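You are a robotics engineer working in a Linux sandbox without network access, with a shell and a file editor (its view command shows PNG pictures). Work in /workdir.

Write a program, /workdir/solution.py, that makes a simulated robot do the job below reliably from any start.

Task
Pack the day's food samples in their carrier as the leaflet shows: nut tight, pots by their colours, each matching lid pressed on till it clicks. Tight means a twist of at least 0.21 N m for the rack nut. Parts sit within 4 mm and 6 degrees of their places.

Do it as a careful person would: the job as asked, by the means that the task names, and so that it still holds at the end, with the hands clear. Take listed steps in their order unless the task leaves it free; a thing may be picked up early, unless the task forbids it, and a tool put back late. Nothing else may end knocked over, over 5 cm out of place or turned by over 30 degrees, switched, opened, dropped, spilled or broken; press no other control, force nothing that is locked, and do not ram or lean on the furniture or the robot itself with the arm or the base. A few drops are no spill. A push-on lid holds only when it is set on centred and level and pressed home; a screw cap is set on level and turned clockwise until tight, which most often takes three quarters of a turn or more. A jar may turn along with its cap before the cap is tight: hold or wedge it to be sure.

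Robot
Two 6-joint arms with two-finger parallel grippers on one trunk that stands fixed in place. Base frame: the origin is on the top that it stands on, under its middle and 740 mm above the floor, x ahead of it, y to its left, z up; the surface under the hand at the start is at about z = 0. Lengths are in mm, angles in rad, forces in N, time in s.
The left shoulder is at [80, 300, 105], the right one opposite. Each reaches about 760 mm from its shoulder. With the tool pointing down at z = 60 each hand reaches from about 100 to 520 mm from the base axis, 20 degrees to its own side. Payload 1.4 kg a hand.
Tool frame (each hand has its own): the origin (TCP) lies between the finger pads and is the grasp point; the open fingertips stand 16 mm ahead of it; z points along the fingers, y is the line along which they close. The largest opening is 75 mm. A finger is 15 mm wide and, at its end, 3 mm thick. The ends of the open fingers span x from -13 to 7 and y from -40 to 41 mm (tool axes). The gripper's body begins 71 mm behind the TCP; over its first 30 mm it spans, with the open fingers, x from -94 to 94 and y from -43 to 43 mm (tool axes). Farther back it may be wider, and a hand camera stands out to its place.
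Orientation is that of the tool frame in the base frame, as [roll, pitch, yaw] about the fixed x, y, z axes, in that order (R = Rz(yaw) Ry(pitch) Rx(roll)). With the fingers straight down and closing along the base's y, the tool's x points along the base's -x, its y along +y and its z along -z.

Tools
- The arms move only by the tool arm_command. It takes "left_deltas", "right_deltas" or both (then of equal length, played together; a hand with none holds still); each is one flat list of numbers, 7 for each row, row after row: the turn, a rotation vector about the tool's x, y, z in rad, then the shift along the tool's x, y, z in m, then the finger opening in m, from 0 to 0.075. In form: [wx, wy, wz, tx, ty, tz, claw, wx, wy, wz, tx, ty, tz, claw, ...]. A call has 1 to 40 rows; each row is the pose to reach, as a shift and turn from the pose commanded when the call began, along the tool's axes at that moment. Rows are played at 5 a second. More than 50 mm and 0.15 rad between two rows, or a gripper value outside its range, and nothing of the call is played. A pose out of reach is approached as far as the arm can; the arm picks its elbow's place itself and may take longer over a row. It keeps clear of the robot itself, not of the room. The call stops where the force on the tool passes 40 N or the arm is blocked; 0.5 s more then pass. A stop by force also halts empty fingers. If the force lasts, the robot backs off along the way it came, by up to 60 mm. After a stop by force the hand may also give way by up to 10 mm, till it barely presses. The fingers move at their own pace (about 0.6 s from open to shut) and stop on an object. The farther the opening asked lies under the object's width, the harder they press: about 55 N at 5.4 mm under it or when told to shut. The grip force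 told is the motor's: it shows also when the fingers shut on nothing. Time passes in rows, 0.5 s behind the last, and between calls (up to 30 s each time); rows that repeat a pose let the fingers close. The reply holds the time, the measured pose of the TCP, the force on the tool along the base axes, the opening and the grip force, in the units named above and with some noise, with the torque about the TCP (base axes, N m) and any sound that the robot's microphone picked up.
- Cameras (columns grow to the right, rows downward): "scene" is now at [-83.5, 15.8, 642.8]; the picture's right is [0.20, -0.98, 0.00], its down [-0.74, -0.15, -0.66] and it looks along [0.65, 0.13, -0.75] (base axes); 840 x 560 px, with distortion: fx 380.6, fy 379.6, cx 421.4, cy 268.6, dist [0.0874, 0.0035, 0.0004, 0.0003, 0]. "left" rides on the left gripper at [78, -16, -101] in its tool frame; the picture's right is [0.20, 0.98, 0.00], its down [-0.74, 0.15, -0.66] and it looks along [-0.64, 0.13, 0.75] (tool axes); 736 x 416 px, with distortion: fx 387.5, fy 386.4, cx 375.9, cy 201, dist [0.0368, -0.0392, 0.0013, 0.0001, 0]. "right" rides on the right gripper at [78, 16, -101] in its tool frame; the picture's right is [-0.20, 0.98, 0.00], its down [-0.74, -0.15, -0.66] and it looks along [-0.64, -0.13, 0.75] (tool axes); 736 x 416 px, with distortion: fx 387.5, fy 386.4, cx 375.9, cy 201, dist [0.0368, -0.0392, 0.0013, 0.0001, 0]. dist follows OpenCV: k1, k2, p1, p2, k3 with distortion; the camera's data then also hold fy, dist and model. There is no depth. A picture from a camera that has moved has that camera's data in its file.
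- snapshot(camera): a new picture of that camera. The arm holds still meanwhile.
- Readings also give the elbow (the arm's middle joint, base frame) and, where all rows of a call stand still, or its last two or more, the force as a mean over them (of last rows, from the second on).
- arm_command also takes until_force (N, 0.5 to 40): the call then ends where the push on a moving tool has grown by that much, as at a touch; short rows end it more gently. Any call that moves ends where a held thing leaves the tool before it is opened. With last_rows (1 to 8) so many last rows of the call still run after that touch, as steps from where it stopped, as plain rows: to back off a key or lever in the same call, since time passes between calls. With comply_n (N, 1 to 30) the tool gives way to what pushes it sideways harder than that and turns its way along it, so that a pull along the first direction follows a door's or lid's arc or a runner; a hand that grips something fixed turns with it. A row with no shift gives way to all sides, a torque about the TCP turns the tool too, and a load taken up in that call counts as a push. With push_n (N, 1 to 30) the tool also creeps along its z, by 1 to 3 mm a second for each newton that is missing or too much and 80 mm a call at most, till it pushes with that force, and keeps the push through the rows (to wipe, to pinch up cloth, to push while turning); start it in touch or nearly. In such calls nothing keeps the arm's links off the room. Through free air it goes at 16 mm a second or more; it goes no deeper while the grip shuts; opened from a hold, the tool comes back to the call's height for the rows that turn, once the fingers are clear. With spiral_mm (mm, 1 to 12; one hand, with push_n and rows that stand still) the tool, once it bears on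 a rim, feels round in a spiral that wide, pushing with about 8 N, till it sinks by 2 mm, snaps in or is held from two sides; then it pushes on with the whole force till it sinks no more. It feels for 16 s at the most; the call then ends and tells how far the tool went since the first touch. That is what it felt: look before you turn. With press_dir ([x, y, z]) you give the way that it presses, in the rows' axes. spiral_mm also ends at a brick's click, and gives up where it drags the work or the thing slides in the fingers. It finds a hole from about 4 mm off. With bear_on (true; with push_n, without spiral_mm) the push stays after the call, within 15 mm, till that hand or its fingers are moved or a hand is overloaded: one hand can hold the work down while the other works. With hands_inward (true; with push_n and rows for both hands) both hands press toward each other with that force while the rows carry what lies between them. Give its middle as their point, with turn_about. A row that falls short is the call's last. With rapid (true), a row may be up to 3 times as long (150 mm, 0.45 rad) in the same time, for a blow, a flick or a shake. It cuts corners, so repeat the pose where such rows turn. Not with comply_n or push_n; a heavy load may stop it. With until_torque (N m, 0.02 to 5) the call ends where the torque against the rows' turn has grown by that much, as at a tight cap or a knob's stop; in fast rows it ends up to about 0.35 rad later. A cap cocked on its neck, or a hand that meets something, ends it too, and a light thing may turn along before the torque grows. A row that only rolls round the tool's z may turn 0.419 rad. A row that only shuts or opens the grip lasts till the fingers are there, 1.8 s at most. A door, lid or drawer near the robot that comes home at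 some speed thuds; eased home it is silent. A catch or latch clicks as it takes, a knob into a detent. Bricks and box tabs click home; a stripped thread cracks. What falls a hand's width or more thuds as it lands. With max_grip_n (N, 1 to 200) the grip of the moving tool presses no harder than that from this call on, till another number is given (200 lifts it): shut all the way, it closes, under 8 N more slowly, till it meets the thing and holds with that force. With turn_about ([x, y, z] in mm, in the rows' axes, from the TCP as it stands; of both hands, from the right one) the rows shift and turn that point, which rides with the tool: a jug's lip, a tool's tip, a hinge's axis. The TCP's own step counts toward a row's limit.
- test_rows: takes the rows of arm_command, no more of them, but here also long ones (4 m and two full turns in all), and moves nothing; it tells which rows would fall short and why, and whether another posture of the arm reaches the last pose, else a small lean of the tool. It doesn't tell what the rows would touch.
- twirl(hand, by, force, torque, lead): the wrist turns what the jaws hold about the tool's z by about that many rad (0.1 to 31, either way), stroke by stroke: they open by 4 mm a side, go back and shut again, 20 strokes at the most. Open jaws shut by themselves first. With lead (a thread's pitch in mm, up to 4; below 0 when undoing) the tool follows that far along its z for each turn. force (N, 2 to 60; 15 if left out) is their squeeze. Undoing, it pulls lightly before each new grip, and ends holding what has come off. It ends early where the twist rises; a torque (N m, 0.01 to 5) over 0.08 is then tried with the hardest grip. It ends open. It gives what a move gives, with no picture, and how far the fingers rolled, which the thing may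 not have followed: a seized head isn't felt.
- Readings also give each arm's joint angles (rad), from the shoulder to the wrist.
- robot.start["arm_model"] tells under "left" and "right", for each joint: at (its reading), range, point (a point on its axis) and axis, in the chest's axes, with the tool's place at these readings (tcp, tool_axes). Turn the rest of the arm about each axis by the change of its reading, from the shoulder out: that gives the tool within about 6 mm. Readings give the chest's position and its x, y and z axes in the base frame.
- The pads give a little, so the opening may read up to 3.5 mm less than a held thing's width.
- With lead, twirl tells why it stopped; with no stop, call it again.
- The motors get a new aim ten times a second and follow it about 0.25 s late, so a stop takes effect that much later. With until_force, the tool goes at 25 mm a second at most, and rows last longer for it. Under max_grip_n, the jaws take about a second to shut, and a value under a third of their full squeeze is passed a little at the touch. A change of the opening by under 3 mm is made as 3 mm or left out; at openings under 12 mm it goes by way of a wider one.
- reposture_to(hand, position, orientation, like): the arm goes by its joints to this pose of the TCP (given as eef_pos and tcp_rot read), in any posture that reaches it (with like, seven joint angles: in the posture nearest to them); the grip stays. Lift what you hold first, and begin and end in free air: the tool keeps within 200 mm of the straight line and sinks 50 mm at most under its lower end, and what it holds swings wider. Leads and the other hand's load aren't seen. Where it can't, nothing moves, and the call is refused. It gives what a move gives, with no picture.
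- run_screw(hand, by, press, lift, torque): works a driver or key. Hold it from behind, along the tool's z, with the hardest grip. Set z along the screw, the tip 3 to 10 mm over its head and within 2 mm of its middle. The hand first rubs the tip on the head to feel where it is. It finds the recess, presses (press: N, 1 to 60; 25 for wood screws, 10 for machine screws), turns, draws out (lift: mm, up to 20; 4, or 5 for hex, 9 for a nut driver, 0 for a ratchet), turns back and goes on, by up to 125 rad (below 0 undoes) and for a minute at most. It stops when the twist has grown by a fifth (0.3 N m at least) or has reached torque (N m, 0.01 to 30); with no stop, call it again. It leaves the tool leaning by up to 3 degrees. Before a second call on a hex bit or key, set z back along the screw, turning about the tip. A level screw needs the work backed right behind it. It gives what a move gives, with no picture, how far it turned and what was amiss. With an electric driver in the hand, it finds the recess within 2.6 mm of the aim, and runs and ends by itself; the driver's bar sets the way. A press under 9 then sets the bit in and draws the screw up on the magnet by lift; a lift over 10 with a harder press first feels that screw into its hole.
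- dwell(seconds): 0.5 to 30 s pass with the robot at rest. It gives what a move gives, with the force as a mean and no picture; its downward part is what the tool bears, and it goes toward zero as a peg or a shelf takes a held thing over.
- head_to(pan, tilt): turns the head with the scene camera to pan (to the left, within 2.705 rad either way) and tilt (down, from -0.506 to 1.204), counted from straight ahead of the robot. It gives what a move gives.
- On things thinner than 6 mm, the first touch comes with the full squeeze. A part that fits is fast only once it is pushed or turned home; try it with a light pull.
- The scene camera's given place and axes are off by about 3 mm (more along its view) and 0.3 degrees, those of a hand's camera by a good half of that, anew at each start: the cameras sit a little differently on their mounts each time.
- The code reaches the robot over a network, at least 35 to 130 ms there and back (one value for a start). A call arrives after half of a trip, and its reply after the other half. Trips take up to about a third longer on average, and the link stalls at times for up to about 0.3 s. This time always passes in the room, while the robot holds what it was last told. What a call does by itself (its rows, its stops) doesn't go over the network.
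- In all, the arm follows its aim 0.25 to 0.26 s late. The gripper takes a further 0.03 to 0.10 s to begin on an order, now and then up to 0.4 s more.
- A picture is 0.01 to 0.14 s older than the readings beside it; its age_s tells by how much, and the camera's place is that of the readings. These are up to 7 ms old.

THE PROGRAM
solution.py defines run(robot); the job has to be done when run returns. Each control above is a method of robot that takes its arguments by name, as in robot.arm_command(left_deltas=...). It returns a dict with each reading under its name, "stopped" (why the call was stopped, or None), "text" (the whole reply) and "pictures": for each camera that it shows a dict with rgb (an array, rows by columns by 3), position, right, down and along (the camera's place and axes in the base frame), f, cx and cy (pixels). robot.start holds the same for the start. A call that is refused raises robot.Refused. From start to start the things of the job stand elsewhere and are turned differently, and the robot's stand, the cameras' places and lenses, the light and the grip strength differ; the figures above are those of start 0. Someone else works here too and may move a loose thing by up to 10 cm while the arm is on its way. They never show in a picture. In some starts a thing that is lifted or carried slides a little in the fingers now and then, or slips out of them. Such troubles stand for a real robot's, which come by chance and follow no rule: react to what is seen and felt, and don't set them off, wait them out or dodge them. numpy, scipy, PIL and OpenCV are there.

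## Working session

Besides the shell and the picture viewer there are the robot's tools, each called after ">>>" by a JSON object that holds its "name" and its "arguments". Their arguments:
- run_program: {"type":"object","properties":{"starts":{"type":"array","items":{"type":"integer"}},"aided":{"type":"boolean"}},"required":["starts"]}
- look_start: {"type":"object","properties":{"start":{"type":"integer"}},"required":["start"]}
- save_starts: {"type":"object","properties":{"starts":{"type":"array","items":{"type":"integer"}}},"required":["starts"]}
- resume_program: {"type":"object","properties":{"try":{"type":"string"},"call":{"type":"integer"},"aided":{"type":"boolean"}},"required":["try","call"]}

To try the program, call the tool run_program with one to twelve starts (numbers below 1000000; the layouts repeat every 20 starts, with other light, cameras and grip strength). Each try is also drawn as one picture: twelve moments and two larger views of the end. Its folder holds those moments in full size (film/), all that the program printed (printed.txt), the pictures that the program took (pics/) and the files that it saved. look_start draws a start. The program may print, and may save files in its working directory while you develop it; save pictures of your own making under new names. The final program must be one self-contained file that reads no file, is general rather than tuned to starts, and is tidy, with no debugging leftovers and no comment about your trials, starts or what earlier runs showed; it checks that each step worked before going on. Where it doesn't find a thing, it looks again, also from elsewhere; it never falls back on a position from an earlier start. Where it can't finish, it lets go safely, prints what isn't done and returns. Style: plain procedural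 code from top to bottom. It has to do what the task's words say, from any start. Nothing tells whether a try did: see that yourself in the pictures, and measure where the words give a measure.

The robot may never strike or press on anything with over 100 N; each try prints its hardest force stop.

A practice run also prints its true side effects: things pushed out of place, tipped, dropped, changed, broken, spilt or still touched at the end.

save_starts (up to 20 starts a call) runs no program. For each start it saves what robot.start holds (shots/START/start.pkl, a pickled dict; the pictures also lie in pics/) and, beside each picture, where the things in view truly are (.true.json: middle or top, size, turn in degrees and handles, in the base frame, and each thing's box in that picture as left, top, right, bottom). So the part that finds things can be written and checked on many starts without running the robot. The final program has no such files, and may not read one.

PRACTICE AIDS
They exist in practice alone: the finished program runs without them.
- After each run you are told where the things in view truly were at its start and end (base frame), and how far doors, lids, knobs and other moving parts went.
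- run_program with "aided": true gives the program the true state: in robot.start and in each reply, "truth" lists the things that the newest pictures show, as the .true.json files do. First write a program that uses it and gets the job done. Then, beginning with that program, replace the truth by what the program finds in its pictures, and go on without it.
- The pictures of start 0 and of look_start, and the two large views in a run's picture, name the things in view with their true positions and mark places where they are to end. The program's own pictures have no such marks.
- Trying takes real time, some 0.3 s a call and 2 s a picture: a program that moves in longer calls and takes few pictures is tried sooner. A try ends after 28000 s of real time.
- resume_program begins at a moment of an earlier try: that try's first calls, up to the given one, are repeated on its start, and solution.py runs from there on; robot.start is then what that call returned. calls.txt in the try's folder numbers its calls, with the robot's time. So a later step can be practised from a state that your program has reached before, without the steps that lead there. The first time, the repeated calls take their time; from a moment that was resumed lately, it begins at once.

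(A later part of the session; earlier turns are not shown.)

```bash
cd /workdir; cat > dev/kin.py <<'EOF'
import numpy as np
from scipy.spatial.transform import Rotation as Rot
J=[0,1,3,4,5,6]
def rotv(v):
    a=np.linalg.norm(v)
    if a<1e-12: return np.eye(3)
    k=np.asarray(v)/a
    K=np.array([[0,-k[2],k[1]],[k[2],0,-k[0]],[-k[1],k[0],0]])
    return np.eye(3)+np.sin(a)*K+(1-np.cos(a))*K@K
def logR(R): return Rot.from_matrix(R).as_rotvec()
def ortho(M):
    u,_,v=np.linalg.svd(M); return u@v
def arm_of(start,h):
    m=start['arm_model'][h]; c=np.array(start['chest position'])
    ax=np.array(m['axis'])[J]; ax/=np.linalg.norm(ax,axis=1)[:,None]
    return dict(at=np.array(m['at'])[J],rng=np.array(m['range'])[J],pt=np.array(m['point'])[J]+c,ax=ax,tcp=np.array(m['tcp'])+c,R=ortho(np.array(m['tool_axes']).T))
def fk(a,q):
    R=np.eye(3); t=np.zeros(3); P=[];A=[]
    for i in range(6):
        P.append(R@a['pt'][i]+t); A.append(R@a['ax'][i])
        Ri=rotv(a['ax'][i]*(q[i]-a['at'][i]))
        t=R@(a['pt'][i]-Ri@a['pt'][i])+t; R=R@Ri
    p=R@a['tcp']+t; P=np.array(P);A=np.array(A)
    Jm=np.vstack([np.cross(A,p-P).T,A.T])
    return p,R@a['R'],Jm,P,A
def ik(a,p,R,q=None):
    q=a['at'].copy() if q is None else q.copy()
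    for it in range(60):
        p1,R1,Jm,_,_=fk(a,q)
        e=np.r_[(p-p1)/200,logR(R@R1.T)]
        if np.linalg.norm(e)<1e-5: return q
        Jm=Jm.copy(); Jm[:3]/=200
        d=np.linalg.solve(Jm.T@Jm+1e-5*np.eye(6),Jm.T@e)
        q+=d*min(1,0.4/np.abs(d).max())
    return None
def margin(a,q):
    if q is None: return -9
    return min((q-a['rng'][:,0]).min(),(a['rng'][:,1]-q).min())
def tool(yaw,tilt=0):
    return rotv([0,0,yaw])@rotv([0,-tilt,0])@np.diag([-1.0,1.0,-1.0])
EOF
python3 -c "
import sys; sys.path.insert(0,'dev')
from kin import *
import pickle
s=pickle.load(open('shots/0/start.pkl','rb'))
a=arm_of(s,'left')
p,R,*_=fk(a,np.array([0.009, 0.438, 1.178, 1.515, 1.557, 0.016])); print(p,Rot.from_matrix(R).as_euler('xyz'))
for tilt in [0,5,10,15,20,30,40,50]:
    out=[]
    for r in range(100,660,30):
        zs=[z for z in range(0,400,5) if margin(a,ik(a,np.array([60+r,300,z]),tool(0,np.radians(tilt))))>0.0]
        out.append(f'{r}:{min(zs)}-{max(zs)}' if zs else f'{r}:-')
    print(tilt,' '.join(out))
import json
for k in range(20):
    t=json.load(open(f'shots/{k}/pics/000_scene.true.json'))['things']
    c=np.array(t[0]['centre'][:2]); rk=[x for x in t if x['name']=='pot rack'][0]['centre'][:2]
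    print(k,c,t[0]['yaw'],round(np.linalg.norm(c-[60,300])),round(np.linalg.norm(c-[60,-300])),'rack',round(np.linalg.norm(np.array(rk)-[60,300])))
"; cat runs/003_start0/calls.txt
```

```text
[397.79228466 294.16349397 152.2908382 ] [-3.12764206  0.01043723 -3.13476112]
0 100:0-145 130:0-160 160:0-170 190:0-175 220:0-180 250:0-175 280:0-170 310:0-165 340:0-150 370:0-135 400:0-110 430:0-75 460:0-30 490:- 520:- 550:- 580:- 610:- 640:-
5 100:0-155 130:0-175 160:0-185 190:0-190 220:0-195 250:0-195 280:0-195 310:0-185 340:0-175 370:0-160 400:0-140 430:0-115 460:0-75 490:0-15 520:- 550:- 580:- 610:- 640:-
10 100:0-165 130:0-185 160:0-200 190:0-210 220:0-215 250:0-215 280:0-215 310:0-210 340:0-200 370:0-190 400:0-170 430:0-145 460:0-115 490:0-65 520:- 550:- 580:- 610:- 640:-
15 100:0-180 130:0-200 160:0-215 190:0-225 220:0-235 250:0-235 280:0-235 310:0-235 340:0-225 370:0-215 400:0-200 430:0-180 460:0-150 490:0-110 520:0-50 550:- 580:- 610:- 640:-
20 100:0-190 130:0-215 160:0-230 190:0-245 220:0-255 250:0-255 280:0-260 310:0-255 340:0-250 370:0-240 400:0-225 430:0-210 460:0-185 490:0-150 520:0-95 550:0-25 580:- 610:- 640:-
30 100:0-225 130:0-250 160:0-270 190:0-285 220:0-295 250:0-300 280:0-305 310:0-305 340:0-300 370:0-290 400:0-280 430:0-265 460:0-240 490:0-215 520:0-175 550:0-130 580:0-65 610:- 640:-
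40 100:20-265 130:0-295 160:0-315 190:0-330 220:0-340 250:0-350 280:0-350 310:0-350 340:0-350 370:0-340 400:0-330 430:0-315 460:0-295 490:0-270 520:0-240 550:0-205 580:0-160 610:0-105 640:0-20
50 100:95-310 130:55-345 160:5-365 190:5-380 220:0-390 250:0-395 280:0-395 310:0-395 340:0-395 370:0-390 400:0-380 430:0-365 460:0-345 490:0-325 520:0-300 550:0-270 580:0-235 610:0-195 640:0-140
0 [282.  60.] -82.0 327 423 rack 381
1 [279.  32.] -84.0 346 398 rack 294
2 [363. 102.] -3.0 362 503 rack 374
3 [235.  13.] 0.0 336 359 rack 329
4 [324.  18.] 82.0 386 413 rack 377
5 [258.  10.] -96.0 351 368 rack 310
6 [298.  24.] 170.0 364 402 rack 326
7 [338. -22.] -10.0 425 393 rack 360
8 [268.  24.] -102.0 346 385 rack 326
9 [276.   4.] -86.0 366 373 rack 322
10 [245.   7.] -87.0 347 358 rack 326
11 [299. 122.] 89.0 298 485 rack 377
12 [327. 125.] -90.0 319 502 rack 372
13 [263. -19.] 98.0 378 347 rack 286
14 [303.  17.] -97.0 373 399 rack 326
15 [381.  19.] -178.0 427 453 rack 354
16 [233.  27.] -95.0 323 370 rack 326
17 [263.  18.] -91.0 347 377 rack 309
18 [269.  25.] -83.0 345 386 rack 326
19 [255. -27.] -160.0 381 335 rack 286
1 1.0 s arm_command
2 1.1 s snapshot
```

```bash
cd /workdir; cat > dev/base.py <<'EOF'
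import cv2, pickle, time
LOG=[]
def rpy(a): return Rot.from_euler('xyz', a).as_matrix()
def rec(r, tag, **kw):
    d=dict(r); d['tag']=tag; d.update(kw)
    LOG.append(d)
    return r
ARM={};CMD={};LAST={}
def note(r):
    if 'left_eef_pos' in r: LAST.update(r)
    return r
def readq(h):
    q=np.array(LAST[h+'_joint angles'])[J]
    return ik(ARM[h],np.array(LAST[h+'_eef_pos']),rpy(LAST[h+'_tcp_rot']),q)
def play(robot,h,qs,w=75,tag='play',**k):
    p0,R0,*_=fk(ARM[h],CMD[h]); rows=[]
    for q in qs:
        p,R,*_=fk(ARM[h],q)
        rows+=list(logR(R0.T@R))+list(R0.T@(p-p0)/1000)+[w/1000]
    r=note(robot.arm_command(**{h+'_deltas':[float(x) for x in rows]},**k))
    CMD[h]=qs[-1].copy()
    rec(r,tag,hand=h,cmd=CMD[h].copy(),q=readq(h))
    return r
def goq(robot,h,q,w=75,hold=1,**k):
    q0=CMD[h]
    for n in range(1,39):
        qs=[q0+(q-q0)*i/n for i in range(n+1)]
        F=[fk(ARM[h],x)[:2] for x in qs]
        if all(np.linalg.norm(F[i+1][0]-F[i][0])<35 and np.linalg.norm(logR(F[i+1][1]@F[i][1].T))<0.14 for i in range(n)): break
    r=play(robot,h,qs[1:]+[q]*hold,w,**k)
    print(h,'t',r['clock'],'dq mrad',np.round((readq(h)-q)*1000,1),'F',r[h+'_force'],r['stopped'],'REACH' if 'reach' in r['text'] else '')
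    return r
def view(robot,h,p,roll=0,tilt=None):
    base=ARM[h]['pt'][0]; az=np.arctan2(p[1]-base[1],p[0]-base[0])
    for t in ([tilt] if tilt is not None else range(0,60,2)):
        q=ik(ARM[h],np.array(p,float),tool(az,np.radians(t))@rotv([0,0,roll]))
        if margin(ARM[h],q)>0.02: break
    else: print('no ik',p); return
    goq(robot,h,q)
    snap(robot,h)
def snap(robot,c):
    r=robot.snapshot(camera=c); rec(r,'snap',cam=c,last={k:v for k,v in LAST.items() if k not in('pictures','truth')})
EOF
cat dev/kin.py dev/base.py > solution.py; cat >> solution.py <<'EOF'

def run(robot):
    r=note(rec(robot.start,'start'))
    T={t['name']:t for t in r['truth']}
    c=np.array(T['sample carrier']['centre'])
    t0=time.time()
    for h,s in (('left',1),('right',-1)):
        ARM[h]=arm_of(r,h)
        p=np.array([350,300.*s,150]); R=tool(0,0.1)
        x=note(robot.reposture_to(hand=h,position=list(p),orientation=[float(v) for v in Rot.from_matrix(R).as_euler('xyz')]))
        CMD[h]=ik(ARM[h],p,R); print(x['text']); print((readq(h)-CMD[h])*1000)
    h='left'
    q0=CMD[h].copy()
    for d in [0.005,0.01,0.015,0.02,0.03,0.04,0.05,0.052,0.054,0.05,0.04,0.03,0.02,0.01,0,-0.01,-0.02,-0.03,-0.04,-0.042,-0.044,0]:
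        q=q0+d*np.array([1,-1,1,-1,1,1]); play(robot,h,[q,q]); print(d,np.round((readq(h)-q0)*1000*np.array([1,-1,1,-1,1,1]),1),LAST['left_force'])
    x=note(robot.dwell(seconds=2)); print('dwell',np.round((readq(h)-q0)*1000*np.array([1,-1,1,-1,1,1]),1))
    print(time.time()-t0)
    for p,y in [([c[0]-20,c[1]+20,160],0),([c[0]-50,c[1]+50,165],0),([c[0]+10,c[1]-10,150],0),([c[0],c[1],150],0.8),([c[0],c[1],150],-0.8),([c[0],c[1],150],1.6),([c[0],c[1],150],-1.6),([c[0],c[1],150],2.0),([c[0],c[1]+40,140],2.0),([260,300,160],0),([330,306,100],0),([441,311,130],0),([400,311,130],1.5),([400,311,130],-1.5),([300,400,170],0)]:
        view(robot,'left',p,y)
    print(time.time()-t0)
    for p,y in [([400,-200,150],0),([280,-180,170],0),([254,-176,120],0),([237,-108,130],0),([237,-108,90],0),([237,-108,170],0),([c[0]-30,c[1]-40,170],0),([c[0],c[1],160],0),([c[0],c[1],160],1.0),([c[0],c[1],160],-1.0),([300,-400,170],0)]:
        view(robot,'right',p,y)
    snap(robot,'scene')
    print(time.time()-t0)
    pickle.dump(LOG,open('log.pkl','wb'))
EOF
```

```text
(no output)
```

>>> {"name": "run_program", "arguments": {"starts": [0], "aided": true}}

```text
start 0: the program ran to its end; ended at 100 s after 78 calls; force stops 0; side effects: none; picture: runs/004_start0/film.png
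truly, at the start (base frame, mm): sample carrier middle [282.0, 60.0, 53.0], turned -82.0 degrees; cold pack middle [253.0, 309.0, 15.0], turned -92.0 degrees; cold pack middle [325.0, 306.0, 15.0], turned -92.0 degrees; pot rack middle [441.0, 311.0, 33.0], turned 85.0 degrees; lentil sample pot middle [381.0, -260.0, 37.0], turned -92.0 degrees; omelette sample pot middle [254.0, -176.0, 37.0], turned -92.0 degrees; salad sample pot middle [384.0, -180.0, 37.0], turned -92.0 degrees; custard sample pot middle [251.0, -256.0, 37.0], turned -92.0 degrees; rack nut middle [237.0, -108.0, 11.0], turned -100.0 degrees; red pot lid middle [320.0, -138.0, 10.0], turned -92.0 degrees; blue pot lid middle [455.0, -133.0, 10.0], turned -92.0 degrees; green pot lid middle [451.0, -263.0, 10.0], turned -92.0 degrees; yellow pot lid middle [317.0, -223.0, 10.0], turned -92.0 degrees; cold pack tray middle [365.0, 305.0, 6.0], turned -92.0 degrees; sample pot tray middle [358.0, -189.0, 5.0], turned -92.0 degrees; red napkin middle [323.0, -445.0, 25.0], its own corners [[270.0, -353.0, 6.0], [270.0, -498.0, 7.0], [350.0, -537.0, 49.0], [384.0, -357.0, 6.0]], 35% lying open
truly, at the end (base frame, mm): sample carrier middle [282.0, 60.0, 53.0], turned -82.0 degrees; cold pack middle [253.0, 309.0, 15.0], turned -92.0 degrees; cold pack middle [325.0, 306.0, 15.0], turned -92.0 degrees; pot rack middle [441.0, 311.0, 33.0], turned 85.0 degrees; lentil sample pot middle [381.0, -260.0, 37.0], turned -92.0 degrees; omelette sample pot middle [254.0, -176.0, 37.0], turned -92.0 degrees; salad sample pot middle [384.0, -180.0, 37.0], turned -92.0 degrees; custard sample pot middle [251.0, -256.0, 37.0], turned -92.0 degrees; rack nut middle [237.0, -108.0, 11.0], turned -100.0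 degrees; red pot lid middle [320.0, -138.0, 10.0], turned -92.0 degrees; blue pot lid middle [455.0, -133.0, 10.0], turned -92.0 degrees; green pot lid middle [451.0, -263.0, 10.0], turned -92.0 degrees; yellow pot lid middle [317.0, -223.0, 10.0], turned -92.0 degrees; red napkin middle [323.0, -445.0, 25.0], its own corners [[270.0, -353.0, 6.0], [270.0, -498.0, 7.0], [350.0, -537.0, 49.0], [384.0, -357.0, 6.0]], 35% lying open; cane basket middle [295.0, -428.0, 20.0], turned -90.0 degrees; cold pack tray middle [365.0, 305.0, 6.0], turned -92.0 degrees
.04 [-35.5 -24.8 -22.5 -28.4 -26.8 -31.8] [-5.3, -1.6, -3.8]
-0.042 [-35.6 -24.9 -23.  -28.9 -27.  -33.9] [-5.0, -1.0, -3.0]
-0.044 [-42.5 -32.7 -29.4 -36.8 -34.7 -33.8] [-5.8, -1.3, -3.7]
0 [ -8.7 -15.  -11.3 -11.6 -19.  -16.3] [5.7, 0.6, 3.1]
dwell [ -8.3 -14.5 -10.6  -9.2 -16.7 -12.8]
8.27801251411438
left t 29.5 dq mrad [ -2.6 -18.   20.9  -9.7 -10.7 -13.9] F [-3.7, 5.1, -3.5] None 
left t 30.8 dq mrad [ -6.9   8.1  -9.8   4.8 -10.6  -9.2] F [3.1, -2.3, 1.8] None 
left t 32.4 dq mrad [  3.8 -15.3  14.1   3.1  -8.8  -5.9] F [-4.1, 5.0, -3.3] None 
left t 34.5 dq mrad [ -6.1  28.8 -21.8   6.7  -8.8  20.8] F [4.5, -5.3, 2.4] None 
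left t 37.9 dq mrad [  6.2  20.8  -7.4   4.7  -7.8 -20. ] F [2.6, -3.7, 2.3] None 
left t 42.5 dq mrad [-5.1 17.9 -8.2  5.1 -6.9 20.8] F [3.7, -4.9, 2.8] None 
left t 48.1 dq mrad [ -0.8  16.9  -7.3   4.1  -7.3 -27.8] F [3.3, -3.0, 1.6] None 
left t 54.3 dq mrad [ -7.3  22.4 -16.   11.7  -6.3  24.5] F [3.8, -2.4, 2.0] None 
left t 55.6 dq mrad [ 4.6 13.6 -9.9  9.  -5.6  1.5] F [2.4, -3.9, 3.1] None 
left t 60.6 dq mrad [  3.7   9.9 -10.   -9.    5.4 -21.9] F [4.4, -1.0, 3.0] None 
left t 62.2 dq mrad [  7.3 -10.   15.8   6.1   7.7  -8.6] F [-4.4, -0.5, -1.8] None 
left t 63.9 dq mrad [  7.6 -20.8  26.4 -22.8   7.2  -7.1] F [-9.1, -0.4, -3.6] None 
left t 67.1 dq mrad [-4.4 20.  -9.7  4.   6.  24.4] F [6.3, 0.0, 3.2] None 
left t 72.6 dq mrad [  4.2  16.   -5.8   1.9   7.8 -21.9] F [4.1, -0.1, 1.5] None 
left t 75.4 dq mrad [  6.6  21.2 -12.3 -10.6  11.6  24.3] F [6.2, 1.0, 2.0] None 
30.853348970413208
right t 77.2 dq mrad [ -4.7 -13.8  20.  -16.2 -10.2 -13.9] F [-7.8, -2.4, -3.9] None 
right t 78.9 dq mrad [-3.3 12.4 -8.7 -6.7 -8.6 -7.5] F [4.9, 1.2, 2.8] None 
right t 80.2 dq mrad [ -8.7  20.4 -12.   13.6  -8.4 -10.5] F [5.2, 1.7, 2.1] None 
right t 81.8 dq mrad [ -9.4 -19.1  29.5 -19.2 -12.7 -12.8] F [-4.3, -3.9, -3.1] None 
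right t 83.1 dq mrad [ -8.3 -15.9 -10.9  14.  -10.7 -10.6] F [0.3, 0.1, 1.8] None 
right t 84.7 dq mrad [ -9.9 -14.6  25.9 -23.2 -10.7 -10.3] F [-2.2, -3.6, -2.9] None 
right t 86.4 dq mrad [  1.1 -17.9  21.    2.6 -10.7  -0.6] F [-2.9, -6.9, -3.8] None 
right t 88.0 dq mrad [  8.8 -16.4  17.   11.8  -7.6   4.9] F [-5.3, -7.0, -4.6] None 
right t 90.6 dq mrad [  6.9  23.   -7.    7.9   6.5 -19.9] F [4.7, 7.2, 4.4] None 
right t 94.7 dq mrad [ -3.8   6.2   5.9   0.9 -11.4  15.6] F [-0.6, -3.5, -2.4] None 
right t 99.5 dq mrad [  3.9  18.3  -9.8 -10.7  10.6 -15.9] F [5.8, -1.0, 2.2] None 
45.35407829284668
```

```bash
cd /workdir; d=$(ls -d runs/* | tail -1); ls $d $d/pics | head -20; cat $d/printed.txt
```

```text
runs/004_start0:
calls.txt
film
film.png
log.pkl
pics
printed.txt
solution.py

runs/004_start0/pics:
000_left.json
000_left.png
000_right.json
000_right.png
000_scene.json
000_scene.png
032_left.json
032_left.png
034_left.json
034_left.png
clock: 1.0
left_eef_pos: [348.6, 295.5, 154.3]
left_tcp_rot: [-3.129, 0.085, -3.136]
left_force: [1.7, -0.7, 3.8]
left_ft_torque: [-0.06, -0.01, 0.04]
left_width: 75.1
left_finger_force: 0.0
left_joint angles: [0.007, 0.157, 0.0, 1.527, 1.372, 1.559, 0.012]
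left_elbow: [121.0, 299.9, 365.9]
right_eef_pos: [399.5, -293.7, 126.2]
right_tcp_rot: [3.13, -0.021, 3.138]
right_force: [0.0, -0.2, 0.3]
right_ft_torque: [0.01, 0.02, -0.02]
right_width: 75.1
right_finger_force: 0.0
right_joint angles: [0.01, 0.461, 0.0, 1.253, 1.449, 1.559, 0.014]
right_elbow: [198.0, -299.0, 340.9]
chest position: [-0.1, 0.2, 105.0]
chest axes: [[1.0, 0.0, 0.0], [0.0, 1.0, 0.0], [0.0, 0.0, 1.0]]
head pan, tilt: [0.202, 0.852]
[  7.03106255  10.55241655 -28.07010608  32.35738828 -11.52974738
  12.5796617 ]
clock: 2.0
left_eef_pos: [350.7, 296.0, 152.0]
left_tcp_rot: [-3.13, 0.094, -3.136]
left_force: [3.2, -1.3, 2.9]
left_ft_torque: [-0.07, 0.07, 0.0]
left_width: 75.1
left_finger_force: 0.1
left_joint angles: [0.005, 0.157, 0.0, 1.538, 1.353, 1.559, 0.01]
left_elbow: [121.0, 299.9, 365.9]
right_eef_pos: [348.4, -295.5, 155.4]
right_tcp_rot: [3.131, 0.092, 3.135]
right_force: [2.1, 0.1, 4.3]
right_ft_torque: [0.07, -0.03, -0.04]
right_width: 75.1
right_finger_force: 0.1
right_joint angles: [0.007, 0.152, 0.0, 1.529, 1.368, 1.562, 0.016]
right_elbow: [119.9, -299.9, 365.9]
chest position: [-0.1, 0.2, 105.0]
chest axes: [[1.0, 0.0, 0.0], [0.0, 1.0, 0.0], [0.0, 0.0, 1.0]]
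head pan, tilt: [0.202, 0.852]
[  8.04245603   3.75078505 -25.20289793  29.31205796  -9.24351551
  14.57319148]
0.005 [ 6.5 -7.  -0.8 -0.7 -4.7 10. ] [4.8, 0.3, 2.7]
0.01 [ 8.2 -5.9  0.7  1.7 -2.5 11.7] [4.1, -1.1, 0.6]
0.015 [11.3 -3.5  3.1  7.6 -0.3 12.8] [5.3, 0.4, 2.6]
0.02 [16.8  2.3  9.4 13.  10.  13.1] [4.9, 1.0, 2.5]
0.03 [23.  11.6 14.3 17.4 15.8 19.3] [5.7, 1.1, 2.9]
0.04 [34.6 20.4 24.6 27.6 23.4 30.7] [6.3, 1.4, 2.3]
0.05 [48.5 30.4 36.9 37.9 39.1 41.6] [5.0, 1.3, 2.4]
0.052 [48.1 32.7 38.2 39.9 38.2 41.1] [5.3, 0.0, 3.1]
0.054 [48.1 33.1 38.6 40.  38.2 41.1] [5.0, 0.4, 3.0]
0.05 [48.4 33.5 39.  40.  38.3 41.5] [4.5, -1.0, 2.1]
0.04 [43.7 33.6 38.7 39.6 37.3 41.7] [2.1, 0.4, 0.6]
0.03 [33.1 32.6 38.9 36.1 34.6 38.4] [-2.9, -0.1, -2.0]
0.02 [26.5 33.6 39.  33.5 33.5 29.9] [-3.7, -0.7, -2.5]
0.01 [16.3 31.3 35.2 23.4 22.1 20.7] [-5.3, -1.4, -3.8]
0 [ 3.9 18.1 22.9 14.6 11.6  9.4] [-5.2, -1.4, -3.5]
-0.01 [-0.8  9.1 12.1  3.   6.7  0.8] [-5.7, -1.8, -2.8]
-0.02 [-15.1  -4.5   0.3  -8.3  -6.4  -9.5] [-4.8, -1.2, -3.4]
-0.03 [-25.2 -14.   -8.4 -15.7 -17.2 -19.6] [-5.3, -2.3, -3.5]
-0.04 [-35.5 -24.8 -22.5 -28.4 -26.8 -31.8] [-5.3, -1.6, -3.8]
-0.042 [-35.6 -24.9 -23.  -28.9 -27.  -33.9] [-5.0, -1.0, -3.0]
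-0.044 [-42.5 -32.7 -29.4 -36.8 -34.7 -33.8] [-5.8, -1.3, -3.7]
0 [ -8.7 -15.  -11.3 -11.6 -19.  -16.3] [5.7, 0.6, 3.1]
dwell [ -8.3 -14.5 -10.6  -9.2 -16.7 -12.8]
8.27801251411438
left t 29.5 dq mrad [ -2.6 -18.   20.9  -9.7 -10.7 -13.9] F [-3.7, 5.1, -3.5] None 
left t 30.8 dq mrad [ -6.9   8.1  -9.8   4.8 -10.6  -9.2] F [3.1, -2.3, 1.8] None 
left t 32.4 dq mrad [  3.8 -15.3  14.1   3.1  -8.8  -5.9] F [-4.1, 5.0, -3.3] None 
left t 34.5 dq mrad [ -6.1  28.8 -21.8   6.7  -8.8  20.8] F [4.5, -5.3, 2.4] None 
left t 37.9 dq mrad [  6.2  20.8  -7.4   4.7  -7.8 -20. ] F [2.6, -3.7, 2.3] None 
left t 42.5 dq mrad [-5.1 17.9 -8.2  5.1 -6.9 20.8] F [3.7, -4.9, 2.8] None 
left t 48.1 dq mrad [ -0.8  16.9  -7.3   4.1  -7.3 -27.8] F [3.3, -3.0, 1.6] None 
left t 54.3 dq mrad [ -7.3  22.4 -16.   11.7  -6.3  24.5] F [3.8, -2.4, 2.0] None 
left t 55.6 dq mrad [ 4.6 13.6 -9.9  9.  -5.6  1.5] F [2.4, -3.9, 3.1] None 
left t 60.6 dq mrad [  3.7   9.9 -10.   -9.    5.4 -21.9] F [4.4, -1.0, 3.0] None 
left t 62.2 dq mrad [  7.3 -10.   15.8   6.1   7.7  -8.6] F [-4.4, -0.5, -1.8] None 
left t 63.9 dq mrad [  7.6 -20.8  26.4 -22.8   7.2  -7.1] F [-9.1, -0.4, -3.6] None 
left t 67.1 dq mrad [-4.4 20.  -9.7  4.   6.  24.4] F [6.3, 0.0, 3.2] None 
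left t 72.6 dq mrad [  4.2  16.   -5.8   1.9   7.8 -21.9] F [4.1, -0.1, 1.5] None 
left t 75.4 dq mrad [  6.6  21.2 -12.3 -10.6  11.6  24.3] F [6.2, 1.0, 2.0] None 
30.853348970413208
right t 77.2 dq mrad [ -4.7 -13.8  20.  -16.2 -10.2 -13.9] F [-7.8, -2.4, -3.9] None 
right t 78.9 dq mrad [-3.3 12.4 -8.7 -6.7 -8.6 -7.5] F [4.9, 1.2, 2.8] None 
right t 80.2 dq mrad [ -8.7  20.4 -12.   13.6  -8.4 -10.5] F [5.2, 1.7, 2.1] None 
right t 81.8 dq mrad [ -9.4 -19.1  29.5 -19.2 -12.7 -12.8] F [-4.3, -3.9, -3.1] None 
right t 83.1 dq mrad [ -8.3 -15.9 -10.9  14.  -10.7 -10.6] F [0.3, 0.1, 1.8] None 
right t 84.7 dq mrad [ -9.9 -14.6  25.9 -23.2 -10.7 -10.3] F [-2.2, -3.6, -2.9] None 
right t 86.4 dq mrad [  1.1 -17.9  21.    2.6 -10.7  -0.6] F [-2.9, -6.9, -3.8] None 
right t 88.0 dq mrad [  8.8 -16.4  17.   11.8  -7.6   4.9] F [-5.3, -7.0, -4.6] None 
right t 90.6 dq mrad [  6.9  23.   -7.    7.9   6.5 -19.9] F [4.7, 7.2, 4.4] None 
right t 94.7 dq mrad [ -3.8   6.2   5.9   0.9 -11.4  15.6] F [-0.6, -3.5, -2.4] None 
right t 99.5 dq mrad [  3.9  18.3  -9.8 -10.7  10.6 -15.9] F [5.8, -1.0, 2.2] None 
45.35407829284668
```

```bash
cd /workdir; cat > dev/mont.py <<'EOF'
import sys,glob
from PIL import Image, ImageDraw
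def mont(files,out,cols=3,scale=0.75):
    ims=[Image.open(f).convert('RGB') for f in files]
    w=int(736*scale);h=int(416*scale)
    W=Image.new('RGB',(w*cols,h*((len(ims)+cols-1)//cols)))
    for k,(im,f) in enumerate(zip(ims,files)):
        im=im.resize((w,h),Image.LANCZOS); ImageDraw.Draw(im).text((3,3),f.split('/')[-1],fill=(255,0,255)); W.paste(im,((k%cols)*w,(k//cols)*h))
    W.save(out)
if __name__=='__main__':
    mont(sys.argv[4:],sys.argv[1],int(sys.argv[2]),float(sys.argv[3]))
EOF
python3 dev/mont.py v/a.png 3 0.8 $(ls runs/004_start0/pics/0[3-9]*_left.png); python3 dev/mont.py v/b.png 3 0.8 $(ls runs/004_start0/pics/0[3-9]*_right.png)
```

```text
(no output)
```

View /workdir/v/a.png

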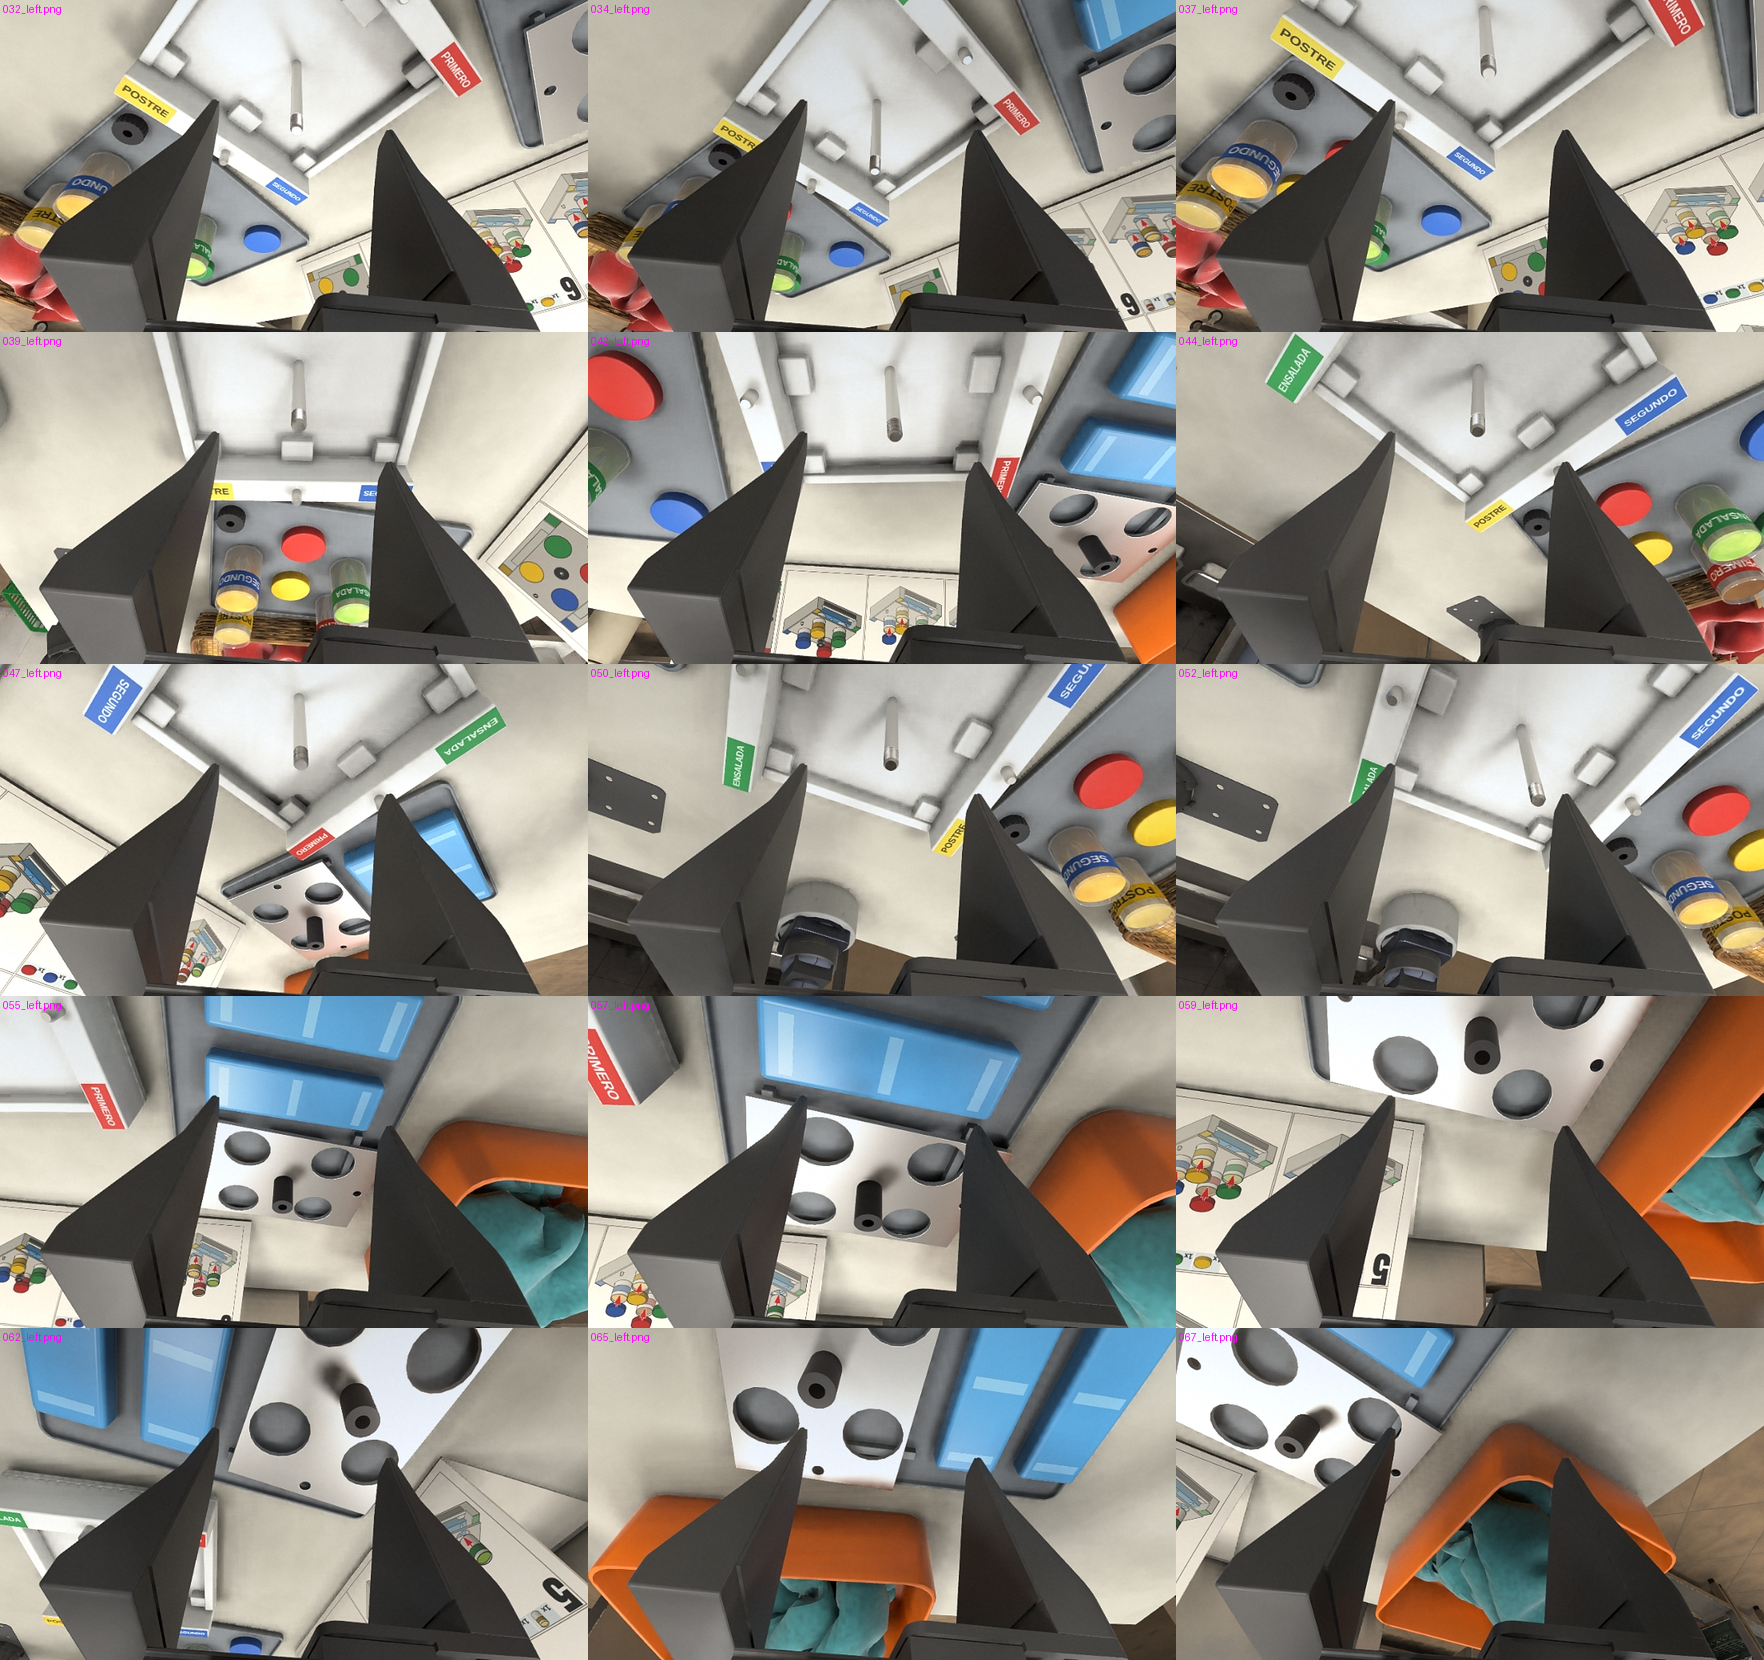

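View /workdir/v/b.png

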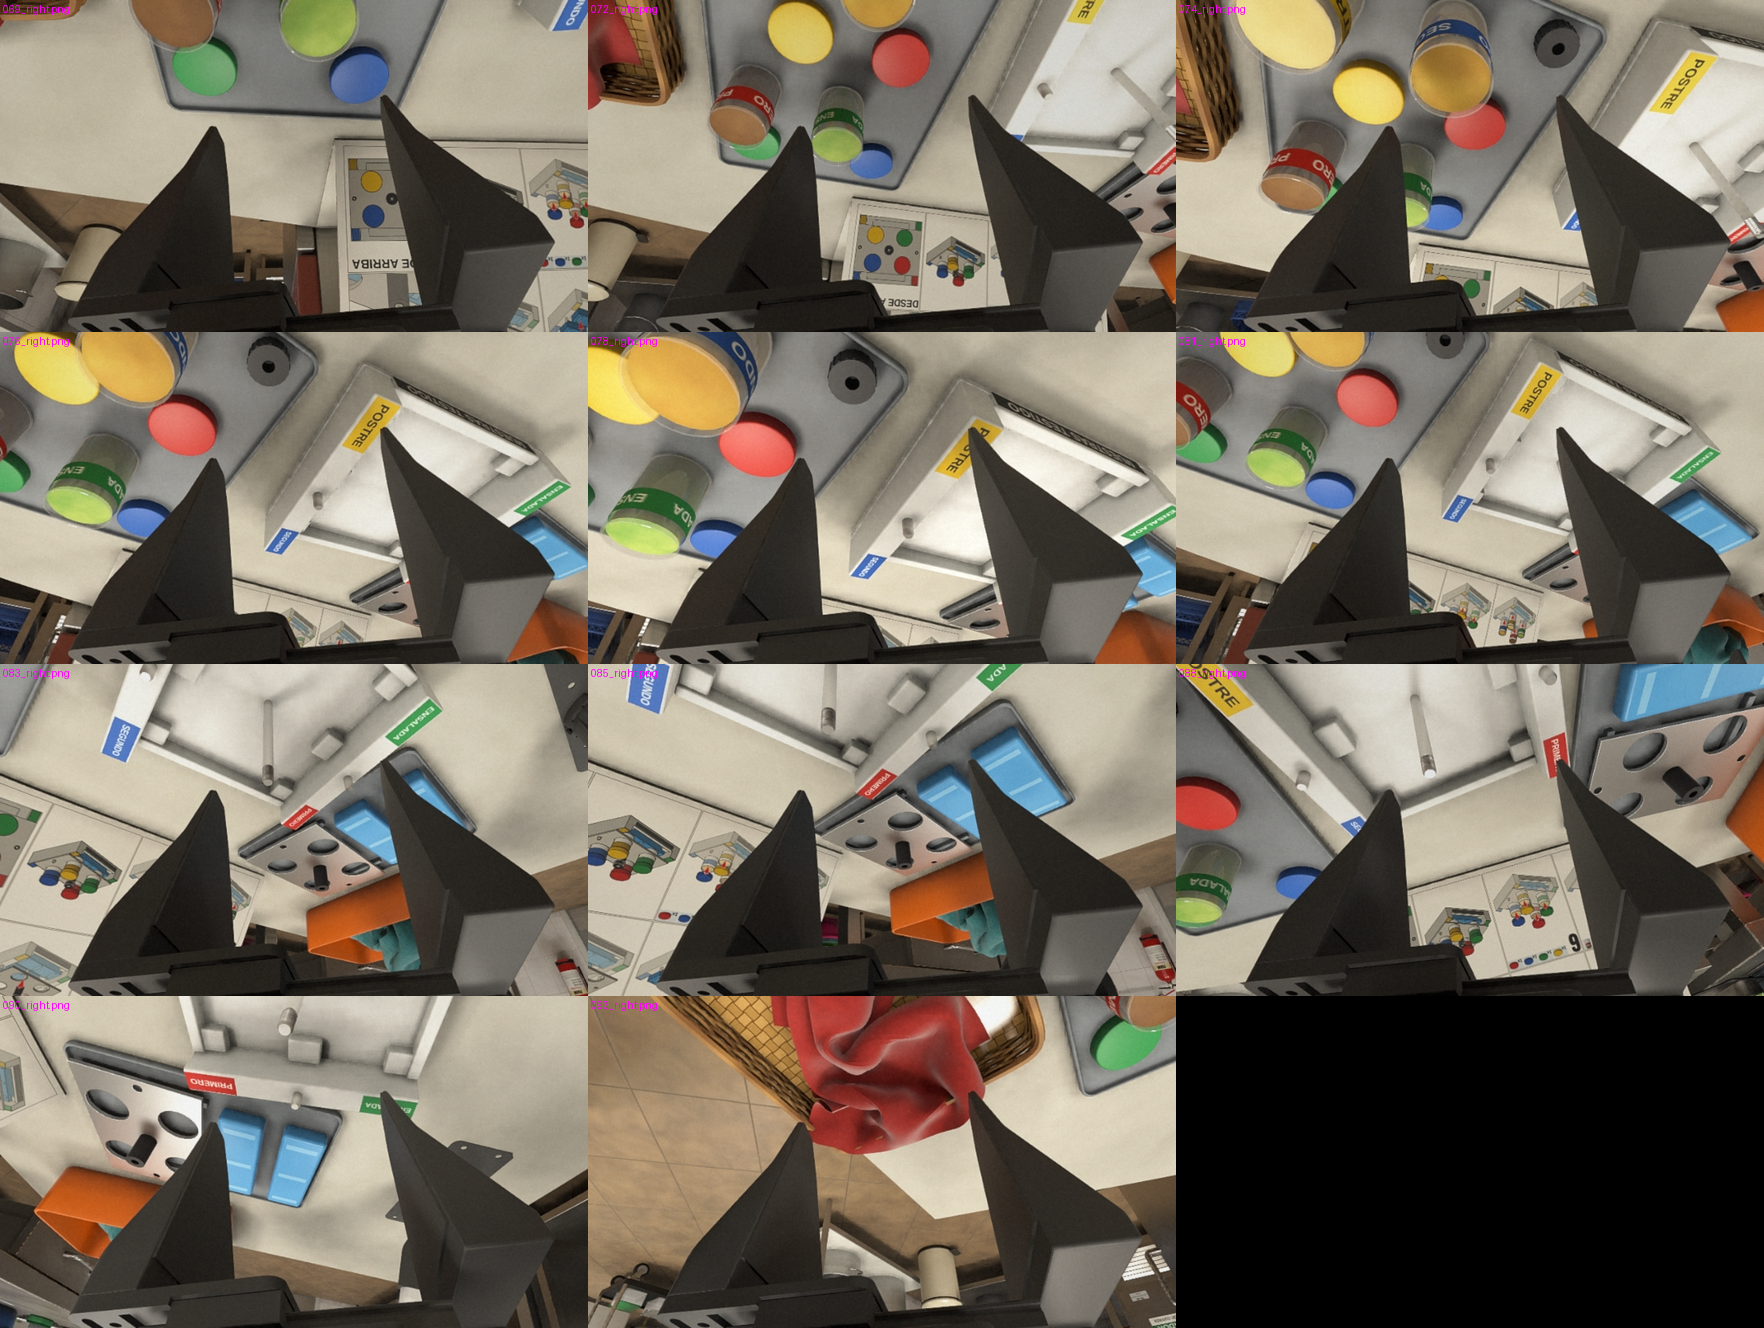

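View /workdir/runs/004_start0/film.png

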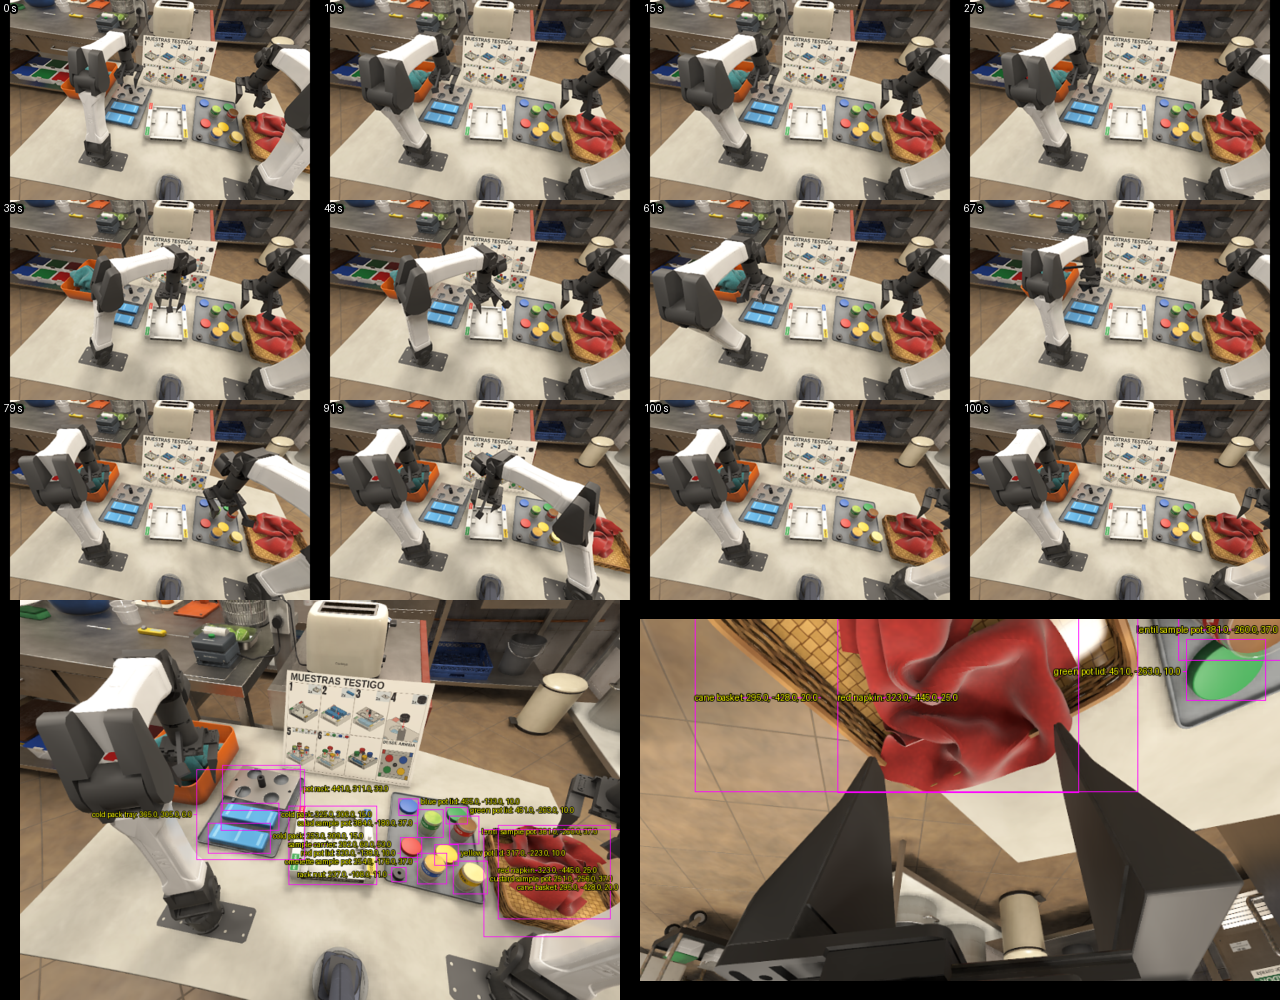

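```bash
cd /workdir; cat > dev/zoom.py <<'EOF'
import sys
from PIL import Image, ImageDraw
def zoom(f,box,s,grid=20):
    im=Image.open(f).convert('RGB') if isinstance(f,str) else Image.fromarray(f)
    im=im.crop(box).resize((int((box[2]-box[0])*s),int((box[3]-box[1])*s)),Image.BICUBIC)
    d=ImageDraw.Draw(im)
    if grid:
        for x in range((box[0]//grid+1)*grid,box[2],grid):
            X=(x+0.5-box[0])*s; d.line([X,0,X,6],fill=(255,0,255)); d.text((X+1,6),str(x),fill=(255,0,255))
        for y in range((box[1]//grid+1)*grid,box[3],grid):
            Y=(y+0.5-box[1])*s; d.line([0,Y,6,Y],fill=(255,0,255)); d.text((7,Y-5),str(y),fill=(255,0,255))
    return im
def stack(ims,out,cols=1):
    w=max(i.width for i in ims);h=max(i.height for i in ims)
    W=Image.new('RGB',(w*cols,h*((len(ims)+cols-1)//cols)))
    for k,i in enumerate(ims): W.paste(i,((k%cols)*w,(k//cols)*h))
    W.save(out)
EOF
python3 -c "
import sys; sys.path.insert(0,'dev')
from zoom import *
d='runs/004_start0/pics/'
stack([zoom(d+'032_left.png',(100,0,640,270),3),zoom(d+'042_left.png',(100,0,640,270),3)],'v/a.png')
"
```

```text
(no output)
```

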